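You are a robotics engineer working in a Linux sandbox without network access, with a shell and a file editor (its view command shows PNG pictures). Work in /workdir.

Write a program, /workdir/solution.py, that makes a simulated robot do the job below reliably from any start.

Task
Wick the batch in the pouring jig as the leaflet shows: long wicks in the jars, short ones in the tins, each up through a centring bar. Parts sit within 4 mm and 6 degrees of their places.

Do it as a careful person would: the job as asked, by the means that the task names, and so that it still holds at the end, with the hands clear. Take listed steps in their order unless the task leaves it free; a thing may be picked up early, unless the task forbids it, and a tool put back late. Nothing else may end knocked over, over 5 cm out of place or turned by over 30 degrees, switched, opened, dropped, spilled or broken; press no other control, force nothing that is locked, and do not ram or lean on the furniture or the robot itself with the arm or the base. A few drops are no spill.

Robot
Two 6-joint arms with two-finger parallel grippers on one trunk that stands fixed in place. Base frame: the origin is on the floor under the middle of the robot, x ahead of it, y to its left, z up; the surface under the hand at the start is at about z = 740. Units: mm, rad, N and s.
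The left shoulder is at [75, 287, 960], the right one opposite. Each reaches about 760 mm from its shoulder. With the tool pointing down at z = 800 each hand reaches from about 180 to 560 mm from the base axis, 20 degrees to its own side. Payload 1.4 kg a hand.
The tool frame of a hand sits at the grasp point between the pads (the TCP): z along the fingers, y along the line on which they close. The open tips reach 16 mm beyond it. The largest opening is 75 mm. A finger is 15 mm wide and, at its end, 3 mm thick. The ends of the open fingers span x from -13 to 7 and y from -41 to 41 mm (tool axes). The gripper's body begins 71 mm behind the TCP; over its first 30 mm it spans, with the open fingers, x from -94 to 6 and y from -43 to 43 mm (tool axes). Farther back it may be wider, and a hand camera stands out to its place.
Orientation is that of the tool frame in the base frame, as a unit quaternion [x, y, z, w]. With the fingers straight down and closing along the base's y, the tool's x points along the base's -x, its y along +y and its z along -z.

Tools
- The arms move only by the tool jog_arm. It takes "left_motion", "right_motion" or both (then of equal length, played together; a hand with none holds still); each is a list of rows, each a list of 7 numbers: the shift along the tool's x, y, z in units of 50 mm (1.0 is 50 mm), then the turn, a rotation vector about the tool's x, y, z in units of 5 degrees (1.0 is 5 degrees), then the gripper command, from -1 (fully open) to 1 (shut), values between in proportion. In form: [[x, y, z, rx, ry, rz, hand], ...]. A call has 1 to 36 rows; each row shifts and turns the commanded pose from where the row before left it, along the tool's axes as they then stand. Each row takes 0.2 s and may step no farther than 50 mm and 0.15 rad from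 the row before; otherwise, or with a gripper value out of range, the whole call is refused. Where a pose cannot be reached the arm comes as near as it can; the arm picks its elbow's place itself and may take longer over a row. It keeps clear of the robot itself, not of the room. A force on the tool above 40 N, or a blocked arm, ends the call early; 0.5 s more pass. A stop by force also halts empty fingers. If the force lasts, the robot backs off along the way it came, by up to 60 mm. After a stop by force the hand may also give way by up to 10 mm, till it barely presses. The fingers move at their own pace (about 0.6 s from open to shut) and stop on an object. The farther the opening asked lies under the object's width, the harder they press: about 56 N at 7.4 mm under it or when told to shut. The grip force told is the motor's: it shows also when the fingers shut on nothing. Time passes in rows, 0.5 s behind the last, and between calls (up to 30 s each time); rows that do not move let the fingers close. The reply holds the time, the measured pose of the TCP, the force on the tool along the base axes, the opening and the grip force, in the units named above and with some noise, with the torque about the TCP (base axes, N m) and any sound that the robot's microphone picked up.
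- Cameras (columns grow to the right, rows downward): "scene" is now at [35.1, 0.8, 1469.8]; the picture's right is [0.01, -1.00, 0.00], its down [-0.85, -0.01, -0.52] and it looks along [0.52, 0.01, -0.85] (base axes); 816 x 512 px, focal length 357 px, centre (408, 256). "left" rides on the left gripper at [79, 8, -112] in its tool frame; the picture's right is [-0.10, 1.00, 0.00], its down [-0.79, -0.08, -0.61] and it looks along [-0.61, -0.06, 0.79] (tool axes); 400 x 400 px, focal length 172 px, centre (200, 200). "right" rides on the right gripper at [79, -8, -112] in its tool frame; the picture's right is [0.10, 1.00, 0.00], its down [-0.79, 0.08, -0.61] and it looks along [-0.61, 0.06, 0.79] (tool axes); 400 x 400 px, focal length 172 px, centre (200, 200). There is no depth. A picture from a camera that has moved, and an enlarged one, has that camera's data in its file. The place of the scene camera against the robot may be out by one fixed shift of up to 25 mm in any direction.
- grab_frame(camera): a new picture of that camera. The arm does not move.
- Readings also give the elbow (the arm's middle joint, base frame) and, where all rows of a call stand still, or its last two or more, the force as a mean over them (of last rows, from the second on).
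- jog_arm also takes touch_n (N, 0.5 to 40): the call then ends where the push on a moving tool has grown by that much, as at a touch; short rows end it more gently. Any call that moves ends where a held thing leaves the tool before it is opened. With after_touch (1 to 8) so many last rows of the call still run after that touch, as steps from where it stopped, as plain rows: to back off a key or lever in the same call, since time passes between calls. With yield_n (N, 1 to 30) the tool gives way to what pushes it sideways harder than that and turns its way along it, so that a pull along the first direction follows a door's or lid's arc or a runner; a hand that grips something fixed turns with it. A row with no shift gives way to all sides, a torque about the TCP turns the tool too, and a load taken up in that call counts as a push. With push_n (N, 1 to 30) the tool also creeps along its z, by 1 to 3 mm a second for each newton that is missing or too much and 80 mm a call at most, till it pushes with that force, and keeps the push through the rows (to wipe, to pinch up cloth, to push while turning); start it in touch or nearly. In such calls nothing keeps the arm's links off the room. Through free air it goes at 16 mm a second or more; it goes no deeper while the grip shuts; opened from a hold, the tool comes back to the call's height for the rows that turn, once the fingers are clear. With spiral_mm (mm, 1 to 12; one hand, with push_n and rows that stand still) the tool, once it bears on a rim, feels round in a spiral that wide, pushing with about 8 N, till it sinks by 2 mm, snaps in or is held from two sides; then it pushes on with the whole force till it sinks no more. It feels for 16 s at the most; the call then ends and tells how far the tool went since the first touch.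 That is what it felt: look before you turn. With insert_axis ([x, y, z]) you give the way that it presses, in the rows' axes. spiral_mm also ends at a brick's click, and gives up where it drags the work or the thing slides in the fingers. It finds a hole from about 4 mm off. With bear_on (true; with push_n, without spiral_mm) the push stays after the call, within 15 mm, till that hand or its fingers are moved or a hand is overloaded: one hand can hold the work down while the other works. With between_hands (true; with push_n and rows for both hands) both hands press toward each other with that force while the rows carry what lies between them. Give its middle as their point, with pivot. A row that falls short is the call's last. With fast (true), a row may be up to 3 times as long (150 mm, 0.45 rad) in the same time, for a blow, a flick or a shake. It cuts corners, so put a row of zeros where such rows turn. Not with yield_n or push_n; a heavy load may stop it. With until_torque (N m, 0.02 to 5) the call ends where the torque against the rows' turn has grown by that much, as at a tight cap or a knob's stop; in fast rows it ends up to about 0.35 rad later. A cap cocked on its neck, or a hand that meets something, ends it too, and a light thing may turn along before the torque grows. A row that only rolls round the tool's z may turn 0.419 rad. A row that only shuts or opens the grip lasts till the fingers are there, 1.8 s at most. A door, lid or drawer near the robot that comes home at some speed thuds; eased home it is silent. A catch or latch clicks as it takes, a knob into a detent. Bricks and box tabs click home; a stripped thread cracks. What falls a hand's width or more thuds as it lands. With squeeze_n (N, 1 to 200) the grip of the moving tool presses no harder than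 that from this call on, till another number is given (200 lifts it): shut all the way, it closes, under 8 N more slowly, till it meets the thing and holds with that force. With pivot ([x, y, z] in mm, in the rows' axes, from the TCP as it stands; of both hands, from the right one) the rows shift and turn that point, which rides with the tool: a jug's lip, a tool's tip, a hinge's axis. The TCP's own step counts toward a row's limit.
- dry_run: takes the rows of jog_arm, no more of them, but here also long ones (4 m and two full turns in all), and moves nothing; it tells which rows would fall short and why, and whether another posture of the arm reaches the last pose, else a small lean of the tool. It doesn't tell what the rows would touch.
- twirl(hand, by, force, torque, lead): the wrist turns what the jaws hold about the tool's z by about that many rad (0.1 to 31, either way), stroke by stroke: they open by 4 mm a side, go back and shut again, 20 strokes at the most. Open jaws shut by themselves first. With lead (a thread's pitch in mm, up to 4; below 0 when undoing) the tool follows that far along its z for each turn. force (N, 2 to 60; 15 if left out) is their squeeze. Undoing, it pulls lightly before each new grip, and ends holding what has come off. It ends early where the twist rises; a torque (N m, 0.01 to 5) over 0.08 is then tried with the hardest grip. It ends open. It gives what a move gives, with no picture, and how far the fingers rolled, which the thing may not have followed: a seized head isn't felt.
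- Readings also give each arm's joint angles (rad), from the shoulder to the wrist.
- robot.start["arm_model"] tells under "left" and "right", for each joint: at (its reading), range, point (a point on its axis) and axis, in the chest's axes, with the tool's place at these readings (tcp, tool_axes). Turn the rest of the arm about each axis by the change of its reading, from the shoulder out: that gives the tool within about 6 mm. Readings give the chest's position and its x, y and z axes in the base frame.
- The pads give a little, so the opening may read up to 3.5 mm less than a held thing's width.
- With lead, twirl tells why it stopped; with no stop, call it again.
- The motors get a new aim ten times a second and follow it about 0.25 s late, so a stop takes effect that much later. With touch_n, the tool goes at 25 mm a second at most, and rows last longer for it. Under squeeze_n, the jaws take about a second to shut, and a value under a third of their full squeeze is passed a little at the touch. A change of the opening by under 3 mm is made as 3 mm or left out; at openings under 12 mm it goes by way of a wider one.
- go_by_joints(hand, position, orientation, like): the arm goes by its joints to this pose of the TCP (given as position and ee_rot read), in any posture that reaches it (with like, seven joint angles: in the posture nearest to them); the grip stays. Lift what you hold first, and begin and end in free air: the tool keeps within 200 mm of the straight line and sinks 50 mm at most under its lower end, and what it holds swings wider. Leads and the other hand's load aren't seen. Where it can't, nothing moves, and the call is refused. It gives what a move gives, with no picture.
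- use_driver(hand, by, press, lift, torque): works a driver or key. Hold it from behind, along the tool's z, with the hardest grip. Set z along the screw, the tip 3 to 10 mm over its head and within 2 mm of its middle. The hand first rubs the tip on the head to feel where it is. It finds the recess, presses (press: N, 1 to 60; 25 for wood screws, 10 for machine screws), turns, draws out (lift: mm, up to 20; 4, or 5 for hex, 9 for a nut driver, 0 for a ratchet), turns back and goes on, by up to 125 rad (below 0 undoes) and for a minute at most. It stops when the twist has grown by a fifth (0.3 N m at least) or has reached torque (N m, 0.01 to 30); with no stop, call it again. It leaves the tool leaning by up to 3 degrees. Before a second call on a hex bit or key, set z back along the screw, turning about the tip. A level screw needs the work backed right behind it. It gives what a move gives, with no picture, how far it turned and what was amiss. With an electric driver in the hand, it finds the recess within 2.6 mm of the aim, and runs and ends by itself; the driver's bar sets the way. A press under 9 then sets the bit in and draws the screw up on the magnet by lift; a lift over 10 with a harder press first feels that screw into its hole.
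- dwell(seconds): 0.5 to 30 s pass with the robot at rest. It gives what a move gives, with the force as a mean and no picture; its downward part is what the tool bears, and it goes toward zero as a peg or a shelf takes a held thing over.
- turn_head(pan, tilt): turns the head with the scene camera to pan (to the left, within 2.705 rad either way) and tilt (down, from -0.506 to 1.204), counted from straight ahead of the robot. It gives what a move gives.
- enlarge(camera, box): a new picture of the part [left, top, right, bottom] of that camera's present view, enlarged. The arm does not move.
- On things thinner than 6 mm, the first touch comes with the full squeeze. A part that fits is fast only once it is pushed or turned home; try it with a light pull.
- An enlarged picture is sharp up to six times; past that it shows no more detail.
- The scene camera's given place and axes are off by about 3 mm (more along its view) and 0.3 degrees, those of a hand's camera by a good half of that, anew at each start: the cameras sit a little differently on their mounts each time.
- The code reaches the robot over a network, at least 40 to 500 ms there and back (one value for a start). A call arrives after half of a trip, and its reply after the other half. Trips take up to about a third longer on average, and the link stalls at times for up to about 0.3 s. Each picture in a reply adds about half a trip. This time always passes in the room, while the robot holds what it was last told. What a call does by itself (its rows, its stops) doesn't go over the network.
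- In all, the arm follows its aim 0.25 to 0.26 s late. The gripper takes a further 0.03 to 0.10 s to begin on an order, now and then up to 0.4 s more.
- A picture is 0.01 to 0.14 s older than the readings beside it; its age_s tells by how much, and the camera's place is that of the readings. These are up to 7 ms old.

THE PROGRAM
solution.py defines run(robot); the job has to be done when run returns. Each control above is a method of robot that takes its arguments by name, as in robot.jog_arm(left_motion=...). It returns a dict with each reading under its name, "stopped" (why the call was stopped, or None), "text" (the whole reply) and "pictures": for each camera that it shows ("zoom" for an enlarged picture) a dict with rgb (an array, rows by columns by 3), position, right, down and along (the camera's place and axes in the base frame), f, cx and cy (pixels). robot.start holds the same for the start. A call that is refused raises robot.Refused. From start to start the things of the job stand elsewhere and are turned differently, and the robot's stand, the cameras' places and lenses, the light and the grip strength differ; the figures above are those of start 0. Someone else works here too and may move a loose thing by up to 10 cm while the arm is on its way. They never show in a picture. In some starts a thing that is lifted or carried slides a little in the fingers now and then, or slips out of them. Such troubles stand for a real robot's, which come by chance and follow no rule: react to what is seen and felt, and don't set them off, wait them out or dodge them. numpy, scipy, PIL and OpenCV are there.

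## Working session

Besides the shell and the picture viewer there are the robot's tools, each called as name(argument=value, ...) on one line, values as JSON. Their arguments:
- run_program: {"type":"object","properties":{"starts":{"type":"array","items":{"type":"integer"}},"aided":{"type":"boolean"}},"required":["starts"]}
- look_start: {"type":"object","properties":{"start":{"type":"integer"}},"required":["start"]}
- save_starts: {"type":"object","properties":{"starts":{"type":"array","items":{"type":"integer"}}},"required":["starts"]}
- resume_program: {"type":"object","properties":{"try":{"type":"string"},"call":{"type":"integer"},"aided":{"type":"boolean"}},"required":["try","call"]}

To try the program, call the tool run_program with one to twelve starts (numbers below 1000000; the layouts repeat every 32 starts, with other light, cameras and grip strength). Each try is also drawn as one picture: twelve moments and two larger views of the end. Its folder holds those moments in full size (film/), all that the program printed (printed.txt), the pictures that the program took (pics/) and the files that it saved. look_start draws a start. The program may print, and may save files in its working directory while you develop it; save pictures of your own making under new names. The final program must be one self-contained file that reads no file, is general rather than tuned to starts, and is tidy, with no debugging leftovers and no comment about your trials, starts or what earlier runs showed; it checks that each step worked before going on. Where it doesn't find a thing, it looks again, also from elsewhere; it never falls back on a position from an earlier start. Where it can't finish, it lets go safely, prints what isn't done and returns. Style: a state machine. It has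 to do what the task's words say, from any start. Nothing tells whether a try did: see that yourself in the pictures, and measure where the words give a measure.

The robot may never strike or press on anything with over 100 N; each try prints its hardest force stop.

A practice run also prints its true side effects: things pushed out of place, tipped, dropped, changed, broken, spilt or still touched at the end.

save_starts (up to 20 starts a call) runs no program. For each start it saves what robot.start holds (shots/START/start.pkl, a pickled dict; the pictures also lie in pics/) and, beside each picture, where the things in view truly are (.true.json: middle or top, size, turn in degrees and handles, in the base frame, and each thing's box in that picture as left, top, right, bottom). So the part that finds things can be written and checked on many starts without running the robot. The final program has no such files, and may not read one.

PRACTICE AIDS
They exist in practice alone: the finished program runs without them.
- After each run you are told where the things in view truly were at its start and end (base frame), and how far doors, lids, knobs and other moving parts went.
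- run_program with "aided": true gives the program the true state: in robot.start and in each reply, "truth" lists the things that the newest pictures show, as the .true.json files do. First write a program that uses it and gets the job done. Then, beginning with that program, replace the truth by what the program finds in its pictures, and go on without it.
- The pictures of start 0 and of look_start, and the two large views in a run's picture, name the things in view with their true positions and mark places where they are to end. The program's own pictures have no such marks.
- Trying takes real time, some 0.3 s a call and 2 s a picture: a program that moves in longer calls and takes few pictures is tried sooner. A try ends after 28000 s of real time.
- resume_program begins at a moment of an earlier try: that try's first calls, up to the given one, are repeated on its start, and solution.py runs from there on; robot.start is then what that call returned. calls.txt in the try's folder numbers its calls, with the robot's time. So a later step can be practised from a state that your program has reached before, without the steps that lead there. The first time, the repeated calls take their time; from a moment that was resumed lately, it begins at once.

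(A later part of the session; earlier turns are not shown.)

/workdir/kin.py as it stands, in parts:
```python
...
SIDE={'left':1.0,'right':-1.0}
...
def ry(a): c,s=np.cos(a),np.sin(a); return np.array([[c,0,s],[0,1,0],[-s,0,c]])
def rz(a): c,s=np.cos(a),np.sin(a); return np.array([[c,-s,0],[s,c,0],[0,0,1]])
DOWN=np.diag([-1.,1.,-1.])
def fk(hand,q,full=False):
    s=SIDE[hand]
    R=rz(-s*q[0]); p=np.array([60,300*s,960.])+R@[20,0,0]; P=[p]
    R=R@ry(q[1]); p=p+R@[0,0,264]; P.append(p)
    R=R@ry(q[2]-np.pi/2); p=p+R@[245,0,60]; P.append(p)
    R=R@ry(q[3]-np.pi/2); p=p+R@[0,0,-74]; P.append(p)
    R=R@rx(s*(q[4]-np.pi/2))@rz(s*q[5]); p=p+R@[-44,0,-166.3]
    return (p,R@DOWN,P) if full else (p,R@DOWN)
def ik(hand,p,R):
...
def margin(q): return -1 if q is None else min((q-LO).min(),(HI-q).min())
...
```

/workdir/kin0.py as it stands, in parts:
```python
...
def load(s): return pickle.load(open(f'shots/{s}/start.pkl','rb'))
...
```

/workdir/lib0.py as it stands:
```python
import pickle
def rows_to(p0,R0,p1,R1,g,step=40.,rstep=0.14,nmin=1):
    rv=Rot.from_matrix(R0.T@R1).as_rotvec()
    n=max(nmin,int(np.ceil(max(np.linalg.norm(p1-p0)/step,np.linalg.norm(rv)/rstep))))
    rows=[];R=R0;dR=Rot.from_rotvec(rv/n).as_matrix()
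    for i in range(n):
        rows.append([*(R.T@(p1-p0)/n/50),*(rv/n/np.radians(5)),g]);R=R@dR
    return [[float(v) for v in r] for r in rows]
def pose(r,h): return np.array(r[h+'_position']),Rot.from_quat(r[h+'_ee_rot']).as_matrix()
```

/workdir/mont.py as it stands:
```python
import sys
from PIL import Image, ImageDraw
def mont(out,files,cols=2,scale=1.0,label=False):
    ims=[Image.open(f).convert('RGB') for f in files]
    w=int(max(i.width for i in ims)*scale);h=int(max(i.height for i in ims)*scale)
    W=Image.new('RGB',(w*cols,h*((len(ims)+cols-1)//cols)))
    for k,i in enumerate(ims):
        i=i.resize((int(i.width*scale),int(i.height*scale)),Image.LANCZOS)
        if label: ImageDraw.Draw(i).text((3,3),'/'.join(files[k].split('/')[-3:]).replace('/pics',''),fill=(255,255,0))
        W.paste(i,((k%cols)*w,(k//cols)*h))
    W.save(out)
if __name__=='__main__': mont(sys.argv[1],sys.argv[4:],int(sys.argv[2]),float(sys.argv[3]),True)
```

run_program(starts=[0,1], aided=true)

```text
start 0: the program ran to its end; ended at 6 s after 9 calls; force stops 0; side effects: none; picture: runs/005_start0/film.png
truly, at the start (base frame, mm): amber jar middle [393.0, 210.0, 774.0], turned 167.0 degrees; long wick middle [314.0, -145.0, 789.0], turned -59.0 degrees; low tin middle [627.0, -93.0, 760.0], turned 71.0 degrees; centring bar middle [321.0, 36.0, 748.0], turned 36.0 degrees; amber jar middle [559.0, 133.0, 774.0], turned 13.0 degrees; long wick middle [462.0, -261.0, 789.0], turned -61.0 degrees; centring bar middle [409.0, 28.0, 748.0], turned -95.0 degrees; low tin middle [554.0, -193.0, 760.0], turned 10.0 degrees; short wick middle [456.0, 304.0, 775.0], turned -54.0 degrees; centring bar middle [381.0, -145.0, 748.0], turned -32.0 degrees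; amber jar middle [641.0, 35.0, 774.0], turned -105.0 degrees; long wick middle [592.0, -261.0, 789.0], turned -81.0 degrees; centring bar middle [647.0, -242.0, 748.0], turned -79.0 degrees; rotor hub middle [390.0, -490.0, 755.0], turned -90.0 degrees; rotor vane middle [484.0, -472.0, 764.0], turned -90.0 degrees; rotor vane middle [484.0, -354.0, 764.0], turned 90.0 degrees
truly, at the end (base frame, mm): amber jar middle [393.0, 210.0, 774.0], turned 167.0 degrees; long wick middle [314.0, -145.0, 789.0], turned -59.0 degrees; centring bar middle [598.0, 223.0, 748.0], turned 170.0 degrees; low tin middle [627.0, -93.0, 760.0], turned 71.0 degrees; short wick middle [666.0, 244.0, 775.0], turned 90.0 degrees; centring bar middle [321.0, 36.0, 748.0], turned 36.0 degrees; amber jar middle [559.0, 133.0, 774.0], turned 13.0 degrees; long wick middle [462.0, -261.0, 789.0], turned -61.0 degrees; centring bar middle [409.0, 28.0, 748.0], turned -95.0 degrees; low tin middle [554.0, -193.0, 760.0], turned 10.0 degrees; short wick middle [456.0, 304.0, 775.0], turned -54.0 degrees; centring bar middle [381.0, -145.0, 748.0], turned -32.0 degrees; amber jar middle [641.0, 35.0, 774.0], turned -105.0 degrees; long wick middle [592.0, -261.0, 789.0], turned -81.0 degrees; centring bar middle [647.0, -242.0, 748.0], turned -79.0 degrees; rotor hub middle [390.0, -490.0, 755.0], turned -90.0 degrees

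start 1: the program ran to its end; ended at 7 s after 9 calls; force stops 0; side effects: none; picture: runs/005_start1/film.png
truly, at the start (base frame, mm): amber jar middle [268.0, 158.0, 774.0], turned 178.0 degrees; long wick middle [380.0, -293.0, 789.0], turned -94.0 degrees; centring bar middle [337.0, -30.0, 748.0], turned -22.0 degrees; low tin middle [512.0, -196.0, 760.0], turned 16.0 degrees; short wick middle [328.0, 228.0, 775.0], turned 85.0 degrees; centring bar middle [262.0, 24.0, 748.0], turned 171.0 degrees; amber jar middle [513.0, 187.0, 774.0], turned -52.0 degrees; long wick middle [563.0, -308.0, 789.0], turned -65.0 degrees; centring bar middle [592.0, 62.0, 748.0], turned 5.0 degrees; low tin middle [597.0, -230.0, 760.0], turned -84.0 degrees; short wick middle [533.0, 20.0, 775.0], turned 4.0 degrees; centring bar middle [295.0, -264.0, 748.0], turned -83.0 degrees; amber jar middle [526.0, -71.0, 774.0], turned -90.0 degrees; long wick middle [418.0, -310.0, 789.0], turned -100.0 degrees; centring bar middle [311.0, -107.0, 748.0], turned 68.0 degrees; rotor vane middle [434.0, -404.0, 764.0], turned 90.0 degrees
truly, at the end (base frame, mm): amber jar middle [268.0, 158.0, 774.0], turned 178.0 degrees; long wick middle [380.0, -293.0, 789.0], turned -94.0 degrees; centring bar middle [337.0, -30.0, 748.0], turned -22.0 degrees; low tin middle [512.0, -196.0, 760.0], turned 16.0 degrees; short wick middle [328.0, 228.0, 775.0], turned 85.0 degrees; centring bar middle [262.0, 24.0, 748.0], turned 171.0 degrees; amber jar middle [513.0, 187.0, 774.0], turned -52.0 degrees; long wick middle [563.0, -308.0, 789.0], turned -65.0 degrees; centring bar middle [592.0, 62.0, 748.0], turned 5.0 degrees; low tin middle [597.0, -230.0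, 760.0], turned -84.0 degrees; short wick middle [533.0, 20.0, 775.0], turned 4.0 degrees; centring bar middle [295.0, -264.0, 748.0], turned -83.0 degrees; amber jar middle [526.0, -71.0, 774.0], turned -90.0 degrees; long wick middle [418.0, -310.0, 789.0], turned -100.0 degrees; centring bar middle [311.0, -107.0, 748.0], turned 68.0 degrees; rotor hub middle [340.0, -540.0, 755.0], turned -90.0 degrees
```

```bash
cd /workdir; ls runs/* | tail -30; head -c 600 runs/*start1/truth.json
```

```text
film.png
pics
printed.txt
solution.py

runs/004_start0:
calls.txt
film
film.png
pics
printed.txt
solution.py

runs/005_start0:
calls.txt
film
film.png
pics
printed.txt
solution.py
truth.json

runs/005_start1:
calls.txt
film
film.png
pics
printed.txt
solution.py
truth.json
[[{"name": "amber jar", "centre": [268.0, 158.0, 774.0], "size": [54.0, 54.0, 68.0], "yaw": 178.0, "tilt": 0, "foot_top_z": [740.0, 808.0]}, {"name": "long wick", "centre": [380.0, -293.0, 789.0], "size": [20.0, 20.0, 98.0], "yaw": -94.0, "tilt": 0, "foot_top_z": [740.0, 838.0]}, {"name": "centring bar", "centre": [337.0, -30.0, 748.0], "size": [70.0, 20.0, 16.0], "yaw": -22.0, "tilt": 0, "foot_top_z": [740.0, 756.0]}, {"name": "low tin", "centre": [512.0, -196.0, 760.0], "size": [54.0, 54.0, 40.0], "yaw": 16.0, "tilt": 0, "foot_top_z": [740.0, 780.0]}, {"name": "short wick", "centre": [328.0,
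```

```bash
cd /workdir; cat kin.py | sed '/^if __name__/,$d' > solution.py; cat lib0.py >> solution.py; cat >> solution.py <<'EOF'
import json,time
np.set_printoptions(precision=2,suppress=True,linewidth=200)
def tool(az,tilt,roll=0): return rz(np.radians(az))@ry(-np.radians(tilt))@rz(np.radians(roll))@DOWN
def run(robot):
    r=robot.start
    for h in SIDE:
        p,R=fk(h,[-1.1,0.0,1.6,1.4,np.pi/2,0])
        r=robot.go_by_joints(hand=h,position=list(p),orientation=list(Rot.from_matrix(R).as_quat()))
    r=robot.turn_head(pan=0.0,tilt=1.0)
    h='left'
    p=np.array([470,100,900.]);R=tool(-20,30)
    t=time.time()
    r=robot.go_by_joints(hand=h,position=list(p),orientation=list(Rot.from_matrix(R).as_quat()))
    def show(tag):
        nonlocal t
        a,B=pose(r,h); print(tag,r['t'],round(time.time()-t,2),a-p,np.degrees(Rot.from_matrix(B@R.T).as_rotvec()),r[h+'_force'],r[h+'_opening'],list(r['pictures']),r['stopped']); t=time.time()
    show('go')
    r=robot.dwell(seconds=1); show('dwell')
    for k in range(2):
        r=robot.jog_arm(left_motion=[[0,0,0,0,0,0,-1]]); show('zero')
    print(r['text'])
    for d in ([0,0,-40],[0,0,-2],[0,0,-2],[0,0,2],[0,0,2],[0,0,2],[2,0,0],[2,0,0],[2,0,0],[-2,0,0],[-2,0,0],[-2,0,0],[0,2,0],[0,2,0],[0,2,0],[0,-2,0],[0,-2,0],[0,-2,0],[0,1,0],[0,1,0],[0,1,0]):
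        rows=rows_to(p,R,p+d,R,-1); p=p+d
        r=robot.jog_arm(left_motion=rows); show(str(d))
    r=robot.grab_frame(camera='left'); print(r.keys(),time.time()-t);t=time.time()
    r=robot.enlarge(camera='left',box=[100,100,300,300]); print(r.keys(),time.time()-t,r['pictures']['zoom']['rgb'].shape);t=time.time()
    r=robot.enlarge(camera='left',box=[0,0,400,400]); print(r['text'],time.time()-t,r['pictures']['zoom']['rgb'].shape);t=time.time()
    r=robot.enlarge(camera='left',box=[0,100,400,300]); print(r['text'],time.time()-t,r['pictures']['zoom']['rgb'].shape);t=time.time()
    for d in ([0,0,-2],[0,0,-2],[0,0,2],[0,0,2],[0,0,2],[2,0,0],[2,0,0],[2,0,0],[-2,0,0],[-2,0,0],[-2,0,0],[0,2,0],[0,2,0],[0,2,0]):
        p=p+d
        r=robot.go_by_joints(hand=h,position=list(p),orientation=list(Rot.from_matrix(R).as_quat())); show('go'+str(d))
    for g in (0,0.5,0.8,1,-1):
        r=robot.jog_arm(left_motion=[[0,0,0,0,0,0,g]]); show(str(g))
    r=robot.dry_run(left_motion=[[0,0,1,0,0,0,0]]);print(r['text'])
EOF
```

```text
(no output)
```

run_program(starts=[0])

```text
start 0: the program ran to its end; ended at 46 s after 52 calls; force stops 0; side effects: none; picture: runs/006_start0/film.png
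truly, at the start (base frame, mm): amber jar middle [393.0, 210.0, 774.0], turned 167.0 degrees; long wick middle [314.0, -145.0, 789.0], turned -59.0 degrees; low tin middle [627.0, -93.0, 760.0], turned 71.0 degrees; centring bar middle [321.0, 36.0, 748.0], turned 36.0 degrees; amber jar middle [559.0, 133.0, 774.0], turned 13.0 degrees; long wick middle [462.0, -261.0, 789.0], turned -61.0 degrees; centring bar middle [409.0, 28.0, 748.0], turned -95.0 degrees; low tin middle [554.0, -193.0, 760.0], turned 10.0 degrees; short wick middle [456.0, 304.0, 775.0], turned -54.0 degrees; centring bar middle [381.0, -145.0, 748.0], turned -32.0 degrees; amber jar middle [641.0, 35.0, 774.0], turned -105.0 degrees; long wick middle [592.0, -261.0, 789.0], turned -81.0 degrees; centring bar middle [647.0, -242.0, 748.0], turned -79.0 degrees; rotor hub middle [390.0, -490.0, 755.0], turned -90.0 degrees; rotor vane middle [484.0, -472.0, 764.0], turned -90.0 degrees; rotor vane middle [484.0, -354.0, 764.0], turned 90.0 degrees
truly, at the end (base frame, mm): amber jar middle [393.0, 210.0, 774.0], turned 167.0 degrees; long wick middle [314.0, -145.0, 789.0], turned -59.0 degrees; centring bar middle [598.0, 223.0, 748.0], turned 170.0 degrees; low tin middle [627.0, -93.0, 760.0], turned 71.0 degrees; short wick middle [666.0, 244.0, 775.0], turned 90.0 degrees; centring bar middle [321.0, 36.0, 748.0], turned 36.0 degrees; amber jar middle [559.0, 133.0, 774.0], turned 13.0 degrees; long wick middle [462.0, -261.0, 789.0], turned -61.0 degrees; centring bar middle [409.0, 28.0, 748.0], turned -95.0 degrees; low tin middle [554.0, -193.0, 760.0], turned 10.0 degrees; short wick middle [456.0, 304.0, 775.0], turned -54.0 degrees; centring bar middle [381.0, -145.0, 748.0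], turned -32.0 degrees; amber jar middle [641.0, 35.0, 774.0], turned -105.0 degrees; long wick middle [592.0, -261.0, 789.0], turned -81.0 degrees; centring bar middle [647.0, -242.0, 748.0], turned -79.0 degrees; leaflet middle [805.0, 33.0, 873.0], turned -92.0 degrees
57 -0.07] [1.7, -0.2, -0.6] 75.0 [] None
[0, -2, 0] 24.0 0.46 [-1.8  0.2 -3.8] [ 0.02  0.57 -0.18] [-0.5, -0.1, -0.1] 75.0 [] None
[0, -2, 0] 24.9 0.45 [-2.2  1.3 -3.7] [ 0.05  0.56 -0.29] [-0.8, 1.0, -0.2] 75.0 [] None
[0, 1, 0] 25.7 0.44 [-2.   0.7 -3.6] [ 0.02  0.57 -0.18] [0.4, 0.0, -0.4] 75.0 [] None
[0, 1, 0] 26.6 0.45 [-1.7  0.1 -3.5] [ 0.02  0.57 -0.18] [1.1, -0.3, -0.2] 75.0 [] None
[0, 1, 0] 27.4 0.78 [-1.3 -0.1 -3.6] [-0.01  0.57 -0.07] [1.0, -1.0, -0.4] 75.0 [] None
dict_keys(['stopped', 'text', 'taken', 'pictures']) 0.5176112651824951
dict_keys(['stopped', 'text', '2.00 times; it has an f, cx and cy of its own', 'pictures']) 0.6090002059936523 (400, 400, 3)
1.00 times; it has an f, cx and cy of its own 0.4888427257537842 (400, 400, 3)
1.00 times; it has an f, cx and cy of its own 0.4864683151245117 (400, 400, 3)
go[0, 0, -2] 29.2 0.47 [-1.2  0.1 -1.7] [-0.01  0.57 -0.07] [0.2, -0.5, -0.2] 75.0 [] None
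go[0, 0, -2] 30.1 0.44 [-0.6 -0.8  0.7] [-0.05  0.36 -0.06] [0.8, 0.2, 0.0] 75.0 [] None
go[0, 0, 2] 30.9 0.43 [-0.6 -0.5 -1.2] [-0.05  0.36 -0.06] [0.7, -0.7, 1.1] 75.0 [] None
go[0, 0, 2] 31.8 0.43 [-0.5 -0.4 -3.1] [-0.07  0.25 -0.06] [0.3, -0.2, -1.8] 75.0 [] None
go[0, 0, 2] 32.6 0.72 [-0.5 -0.5 -5. ] [-0.07  0.25 -0.06] [0.1, -0.7, -1.8] 75.0 [] None
go[2, 0, 0] 33.5 0.42 [-2.2 -0.3 -5.2] [-0.16  0.37 -0.09] [-2.7, 1.3, -1.2] 75.0 [] None
go[2, 0, 0] 34.4 0.42 [-2.3 -0.8 -2.6] [-0.23  0.13  0.01] [-1.8, 1.6, -1.3] 75.0 [] None
go[2, 0, 0] 35.2 0.41 [-2.2 -1.7 -0.2] [-0.4  -0.18 -0.  ] [-2.4, 0.3, -0.5] 75.0 [] None
go[-2, 0, 0] 36.1 0.4 [-0.2 -1.7 -0.2] [-0.4  -0.18 -0.  ] [0.0, -0.4, -0.4] 75.0 [] None
go[-2, 0, 0] 36.9 0.41 [ 1.5 -2.2  0. ] [-0.4  -0.18 -0.  ] [3.7, -1.2, -0.3] 75.0 [] None
go[-2, 0, 0] 37.8 0.75 [ 2.1 -1.5 -1.2] [-0.22  0.02 -0.09] [1.9, -1.0, 0.1] 75.0 [] None
go[0, 2, 0] 38.6 0.44 [ 0.1 -1.6 -3.5] [-0.16  0.37 -0.09] [2.9, -2.9, -0.7] 75.0 [] None
go[0, 2, 0] 39.5 0.45 [-0.5 -2.  -3.5] [-0.03  0.46 -0.07] [3.2, -2.1, -0.1] 75.0 [] None
go[0, 2, 0] 40.4 0.42 [ 0.1 -1.6 -3.6] [0.05 0.45 0.07] [1.6, -2.0, -0.4] 75.0 [] None
0 41.4 0.52 [ 0.1 -1.4 -3.7] [0.11 0.33 0.22] [3.2, -1.1, -0.3] 37.9 [] None
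0.5 42.5 0.5 [ 0.  -1.7 -3.7] [0.14 0.32 0.11] [2.6, -0.6, 0.1] 19.1 [] None
0.8 43.5 0.82 [ 0.  -1.4 -3.6] [0.11 0.33 0.22] [2.1, -1.7, 0.3] 7.9 [] None
1 44.5 0.51 [-0.1 -1.6 -3.6] [0.14 0.32 0.11] [2.2, -1.2, -0.8] 0.0 [] None
-1 45.8 0.6 [-0.2 -1.6 -3.2] [0.14 0.32 0.11] [1.2, -0.2, -0.3] 75.0 [] None
every row is in reach
```

```bash
cd /workdir; cat runs/006_start0/printed.txt | cut -c1-400; ls runs/006_start0/pics | grep png | tr '\n' ' '
```

```text
go 6.2 0.99 [1.7 0.9 6.9] [-0.54 -0.55 -0.16] [-1.7, 1.0, 0.7] 75.0 [] None
dwell 7.9 1.14 [ 0.6 -0.6  6.1] [-0.58 -0.43 -0.42] [-0.3, -0.5, 0.7] 75.0 [] None
zero 8.7 0.42 [ 0.6 -0.6  6. ] [-0.58 -0.43 -0.42] [0.4, 0.4, 1.2] 75.0 [] None
zero 9.6 0.44 [ 0.5 -0.6  5.9] [-0.58 -0.43 -0.42] [0.8, -0.1, 1.6] 75.0 [] None
t: 9.6
left_position: [470.5, 99.4, 905.9]
left_ee_rot: [0.17, 0.949, -0.05, 0.259]
left_force: [0.8, -0.1, 1.6]
left_mean force: [0.03, -0.24, 1.0]
left_ft_torque: [0.0, 0.05, -0.04]
left_opening: 75.0
left_gripper_force: 0.1
left_joint angles: [0.463, 0.426, 0.0, 1.646, 0.538, 1.62, 0.094]
left_elbow: [175.1, 241.9, 1200.0]
right_position: [176.8, -529.8, 1030.3]
right_ee_rot: [0.516, 0.854, -0.038, 0.055]
right_force: [-0.2, -0.8, 0.0]
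right_mean force: [1.05, -0.9, 0.31]
right_ft_torque: [0.01, 0.0, 0.04]
right_opening: 75.0
right_gripper_force: 0.1
right_joint angles: [-1.094, 0.009, 0.0, 1.602, 1.398, 1.578, -0.007]
right_elbow: [70.0, -320.0, 1223.9]
left joints allow a turn about the tool's z of: [2.094, -1.92]
chest position: [-0.1, -0.2, 960.1]
chest axes: [[1.0, 0.0, 0.0], [0.0, 1.0, 0.0], [0.0, 0.0, 1.0]]
head pan, tilt: [0.0, 1.002]
[0, 0, -40] 10.4 0.45 [-0.1 -0.5  5.8] [-0.31 -0.22 -0.35] [1.2, -0.9, 1.4] 75.0 [] None
[0, 0, -2] 11.3 0.42 [ 0.2 -0.9  6.2] [-0.44 -0.31 -0.37] [0.1, 0.1, 0.6] 75.0 [] None
[0, 0, -2] 12.1 0.79 [ 0.2 -0.8  6. ] [-0.44 -0.31 -0.37] [0.8, 0.2, 2.0] 75.0 [] None
[0, 0, 2] 13.0 0.44 [ 0.1 -0.8  4. ] [-0.42 -0.2  -0.38] [-2.8, 2.0, 0.9] 75.0 [] None
[0, 0, 2] 13.8 0.45 [ 0.3 -0.5  2.1] [-0.57 -0.4  -0.4 ] [0.0, 0.1, 1.6] 75.0 [] None
[0, 0, 2] 14.7 0.43 [ 0.2 -0.4  0.2] [-0.44 -0.31 -0.37] [-1.0, 1.1, -1.1] 75.0 [] None
[2, 0, 0] 15.5 0.46 [-1.7  0.  -0.4] [-0.34 -0.21 -0.24] [-3.0, 2.0, -0.7] 75.0 [] None
[2, 0, 0] 16.4 0.47 [-0.2 -0.7  2.3] [-0.52 -0.41 -0.15] [-3.2, 1.2, -1.0] 75.0 [] None
[2, 0, 0] 17.2 0.67 [-1.4 -0.8  2.4] [-0.52 -0.41 -0.15] [-3.0, 1.1, 0.6] 75.0 [] None
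[-2, 0, 0] 18.1 0.44 [ 0.4 -1.3  2.5] [-0.54 -0.52 -0.15] [-1.0, 0.8, 0.0] 75.0 [] None
[-2, 0, 0] 18.9 0.42 [ 2.3 -1.3  2.5] [-0.52 -0.55 -0.27] [0.7, 0.1, 0.2] 75.0 [] None
[-2, 0, 0] 19.8 0.43 [ 1.5 -0.8 -0.1] [-0.29 -0.11 -0.36] [2.4, -1.1, 0.2] 75.0 [] None
[0, 2, 0] 20.6 0.47 [ 0.3 -1.  -1.8] [-0.28  0.14 -0.24] [1.9, -1.4, -1.3] 75.0 [] None
[0, 2, 0] 21.5 0.44 [ 0.5 -2.5 -2. ] [-0.17  0.12 -0.21] [2.0, -1.1, -0.6] 75.0 [] None
[0, 2, 0] 22.3 0.78 [-1.  -2.6 -3.8] [-0.01  0.57 -0.07] [1.7, -0.8, -0.1] 75.0 [] None
[0, -2, 0] 23.2 0.45 [-1.3 -1.1 -4. ] [-0.01  0.57 -0.07] [1.7, -0.2, -0.6] 75.0 [] None
[0, -2, 0] 24.0 0.46 [-1.8  0.2 -3.8] [ 0.02  0.57 -0.18] [-0.5, -0.1, -0.1] 75.0 [] None
[0, -2, 0] 24.9 0.45 [-2.2  1.3 -3.7] [ 0.05  0.56 -0.29] [-0.8, 1.0, -0.2] 75.0 [] None
[0, 1, 0] 25.7 0.44 [-2.   0.7 -3.6] [ 0.02  0.57 -0.18] [0.4, 0.0, -0.4] 75.0 [] None
[0, 1, 0] 26.6 0.45 [-1.7  0.1 -3.5] [ 0.02  0.57 -0.18] [1.1, -0.3, -0.2] 75.0 [] None
[0, 1, 0] 27.4 0.78 [-1.3 -0.1 -3.6] [-0.01  0.57 -0.07] [1.0, -1.0, -0.4] 75.0 [] None
dict_keys(['stopped', 'text', 'taken', 'pictures']) 0.5176112651824951
dict_keys(['stopped', 'text', '2.00 times; it has an f, cx and cy of its own', 'pictures']) 0.6090002059936523 (400, 400, 3)
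1.00 times; it has an f, cx and cy of its own 0.4888427257537842 (400, 400, 3)
1.00 times; it has an f, cx and cy of its own 0.4864683151245117 (400, 400, 3)
go[0, 0, -2] 29.2 0.47 [-1.2  0.1 -1.7] [-0.01  0.57 -0.07] [0.2, -0.5, -0.2] 75.0 [] None
go[0, 0, -2] 30.1 0.44 [-0.6 -0.8  0.7] [-0.05  0.36 -0.06] [0.8, 0.2, 0.0] 75.0 [] None
go[0, 0, 2] 30.9 0.43 [-0.6 -0.5 -1.2] [-0.05  0.36 -0.06] [0.7, -0.7, 1.1] 75.0 [] None
go[0, 0, 2] 31.8 0.43 [-0.5 -0.4 -3.1] [-0.07  0.25 -0.06] [0.3, -0.2, -1.8] 75.0 [] None
go[0, 0, 2] 32.6 0.72 [-0.5 -0.5 -5. ] [-0.07  0.25 -0.06] [0.1, -0.7, -1.8] 75.0 [] None
go[2, 0, 0] 33.5 0.42 [-2.2 -0.3 -5.2] [-0.16  0.37 -0.09] [-2.7, 1.3, -1.2] 75.0 [] None
go[2, 0, 0] 34.4 0.42 [-2.3 -0.8 -2.6] [-0.23  0.13  0.01] [-1.8, 1.6, -1.3] 75.0 [] None
go[2, 0, 0] 35.2 0.41 [-2.2 -1.7 -0.2] [-0.4  -0.18 -0.  ] [-2.4, 0.3, -0.5] 75.0 [] None
go[-2, 0, 0] 36.1 0.4 [-0.2 -1.7 -0.2] [-0.4  -0.18 -0.  ] [0.0, -0.4, -0.4] 75.0 [] None
go[-2, 0, 0] 36.9 0.41 [ 1.5 -2.2  0. ] [-0.4  -0.18 -0.  ] [3.7, -1.2, -0.3] 75.0 [] None
go[-2, 0, 0] 37.8 0.75 [ 2.1 -1.5 -1.2] [-0.22  0.02 -0.09] [1.9, -1.0, 0.1] 75.0 [] None
go[0, 2, 0] 38.6 0.44 [ 0.1 -1.6 -3.5] [-0.16  0.37 -0.09] [2.9, -2.9, -0.7] 75.0 [] None
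go[0, 2, 0] 39.5 0.45 [-0.5 -2.  -3.5] [-0.03  0.46 -0.07] [3.2, -2.1, -0.1] 75.0 [] None
go[0, 2, 0] 40.4 0.42 [ 0.1 -1.6 -3.6] [0.05 0.45 0.07] [1.6, -2.0, -0.4] 75.0 [] None
0 41.4 0.52 [ 0.1 -1.4 -3.7] [0.11 0.33 0.22] [3.2, -1.1, -0.3] 37.9 [] None
0.5 42.5 0.5 [ 0.  -1.7 -3.7] [0.14 0.32 0.11] [2.6, -0.6, 0.1] 19.1 [] None
0.8 43.5 0.82 [ 0.  -1.4 -3.6] [0.11 0.33 0.22] [2.1, -1.7, 0.3] 7.9 [] None
1 44.5 0.51 [-0.1 -1.6 -3.6] [0.14 0.32 0.11] [2.2, -1.2, -0.8] 0.0 [] None
-1 45.8 0.6 [-0.2 -1.6 -3.2] [0.14 0.32 0.11] [1.2, -0.2, -0.3] 75.0 [] None
every row is in reach
000_left.png 000_right.png 000_scene.png 034_left.png 035_zoom.png 036_zoom.png 037_zoom.png 
```

```bash
cd /workdir; P=runs/006_start0/pics; python3 mont.py v/a.png 2 2 $P/034_left.png $P/035_zoom.png; cat $P/034_left.json $P/035_zoom.json
```

```text
{"position": [354.9, 153.0, 917.6], "right": [0.4227, 0.9053, 0.0436], "down": [0.3344, -0.2005, 0.9208], "along": [0.8424, -0.3746, -0.3875], "f": 172.2, "cx": 200.0, "cy": 200.0, "age_s": 0.038}{"position": [354.9, 153.0, 917.6], "right": [0.4226, 0.9053, 0.0436], "down": [0.3344, -0.2005, 0.9208], "along": [0.8424, -0.3745, -0.3875], "f": 344.4, "cx": 200.0, "cy": 200.0, "age_s": 0.044}
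```

View /workdir/v/a.png

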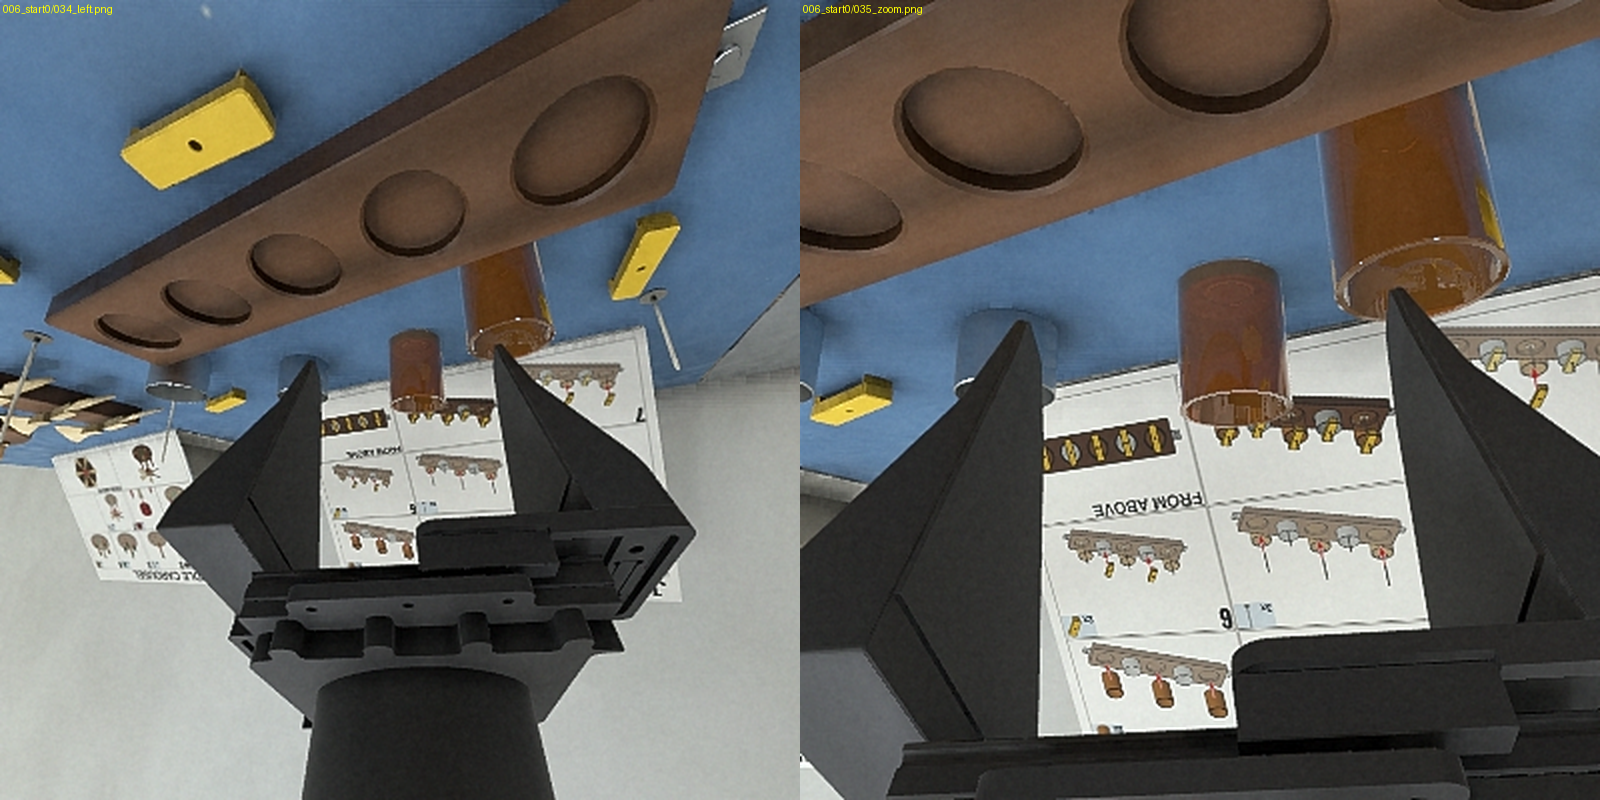

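```bash
cd /workdir; cat > util.py <<'EOF'
import json,numpy as np,cv2,glob
from PIL import Image
np.set_printoptions(precision=2,suppress=True,linewidth=200)
def loadpic(f):
    f=f[:-4] if f.endswith('.png') else f
    p=json.load(open(f+'.json'))
    for k in ('position','right','down','along'): p[k]=np.array(p[k])
    p['rgb']=np.array(Image.open(f+'.png').convert('RGB')); return p
def proj(p,X):
    d=np.asarray(X,float)-p['position']; z=d@p['along']
    return np.stack([p['cx']+p['f']*(d@p['right'])/z,p['cy']+p['f']*(d@p['down'])/z],-1)
def back(p,uv,z):
    uv=np.asarray(uv,float); d=p['along']+(uv[...,:1]-p['cx'])/p['f']*p['right']+(uv[...,1:]-p['cy'])/p['f']*p['down']
    return p['position']+d*((z-p['position'][2])/d[...,2:])
EOF
python3 -c "
from util import *
p=loadpic('runs/004_start0/pics/010_zoom')
for uv,X in [((313,317),(409,28,756)),((542,352),(381,-145,756)),((300,431),(321,36,756)),((98,122),(598,223,756)),((614,81),(647,-242,756)),((574,394),(314,-145,838)),((669,68),(592,-261,838)),((703,202),(462,-261,838)),((75,23),(666,244,810))]:
    print(back(p,uv,X[2])-X)
p=loadpic('runs/004_start0/pics/012_zoom')
print('front bottom',back(p,[(400,373),(800,373)],740))
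for z in (760,765,770,775): print(z,back(p,[(400,347),(400,147),(250,246),(458,246),(666,246),(382,250),(535,242),(388,250),(529,242),(460,179),(456,310)],z)[:,:2].ravel())
"

```

```text
[-4.15 -3.08  0.  ]
[-5.39 -5.02  0.  ]
[-6.33 -3.4   0.  ]
[-2.15 -1.82  0.  ]
[-3.85 -6.93  0.  ]
[-5.31 -5.52  0.  ]
[-2.63 -7.65  0.  ]
[-4.05 -7.03  0.  ]
[ 0.37 -1.88  0.  ]
front bottom [[436.67 118.07 740.  ]
 [436.56 -35.73 740.  ]]
760 [437.   115.85 527.54 123.87 481.24 178.27 481.18  97.14 481.13  16.   479.4  126.61 482.97  67.19 479.39 124.28 482.98  69.53 512.2   98.56 452.83  95.87]
765 [434.28 115.04 524.19 123.   478.21 177.03 478.15  96.46 478.1   15.89 476.38 125.73 479.93  66.72 476.38 123.41 479.94  69.05 508.95  97.88 450.    95.2 ]
770 [431.55 114.24 520.84 122.14 475.18 175.8  475.13  95.79 475.07  15.78 473.36 124.85 476.89  66.26 473.36 122.55 476.89  68.57 505.71  97.2  447.17  94.53]
775 [428.83 113.43 517.49 121.28 472.15 174.56 472.1   95.11 472.04  15.67 470.35 123.97 473.85  65.79 470.35 121.69 473.85  68.08 502.47  96.51 444.34  93.87]
```

```bash
cd /workdir; cat kin.py | sed '/^if __name__/,$d' > solution.py; cat lib0.py >> solution.py; cat >> solution.py <<'EOF'
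import json,time
def tool(az,tilt,roll=0): return rz(np.radians(az))@ry(-np.radians(tilt))@rz(np.radians(roll))@DOWN
def proj(p,X):
    d=np.asarray(X,float)-p['position']; z=d@p['along']
    return np.stack([p['cx']+p['f']*(d@p['right'])/z,p['cy']+p['f']*(d@p['down'])/z],-1)
def run(robot):
    def go(h,p,R): return robot.go_by_joints(hand=h,position=[float(v) for v in p],orientation=list(Rot.from_matrix(R).as_quat()))
    def park(h): go(h,*fk(h,[-1.1,0.0,1.6,1.4,np.pi/2,0]))
    for h in SIDE: park(h)
    r=robot.turn_head(pan=0.0,tilt=1.0)
    r=robot.grab_frame(camera='scene'); pic=r['pictures']['scene']; T=[r['truth']]
    def zoom(x0,x1,y0,y1):
        uv=proj(pic,[[x,y,z] for x in (x0,x1) for y in (y0,y1) for z in (740,840)])
        r=robot.enlarge(camera='scene',box=[float(v) for v in (*uv.min(0),*uv.max(0))]); T.append(r.get('truth'))
    zoom(190,720,-360,460)
    for x0,x1 in ((190,450),(420,720)):
        for y0,y1 in ((20,460),(-360,80)): zoom(x0,x1,y0,y1)
    json.dump(T,open('truth.json','w'))
    L=[]
    for h,s in SIDE.items():
        for x,y,z,az,tilt in ((400,150,920,-25,0),(450,50,900,-30,20),(480,200,900,0,15),(450,-30,900,-45,30),(480,100,910,0,30),(400,80,900,-80,10),(420,0,890,0,15)):
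            p=np.array([x,s*y+40,z]);R=tool(s*az,tilt)
            if margin(ik(h,p,R))<0.03: continue
            try: r=go(h,p,R)
            except robot.Refused: continue
            r=robot.dwell(seconds=0.5)
            g=robot.grab_frame(camera=h)
            L.append(dict(h=h,p=p,R=R,r=r,pic=g['pictures'][h]))
        park(h)
    pickle.dump(L,open('cal.pkl','wb'))
EOF
```

```text
(no output)
```

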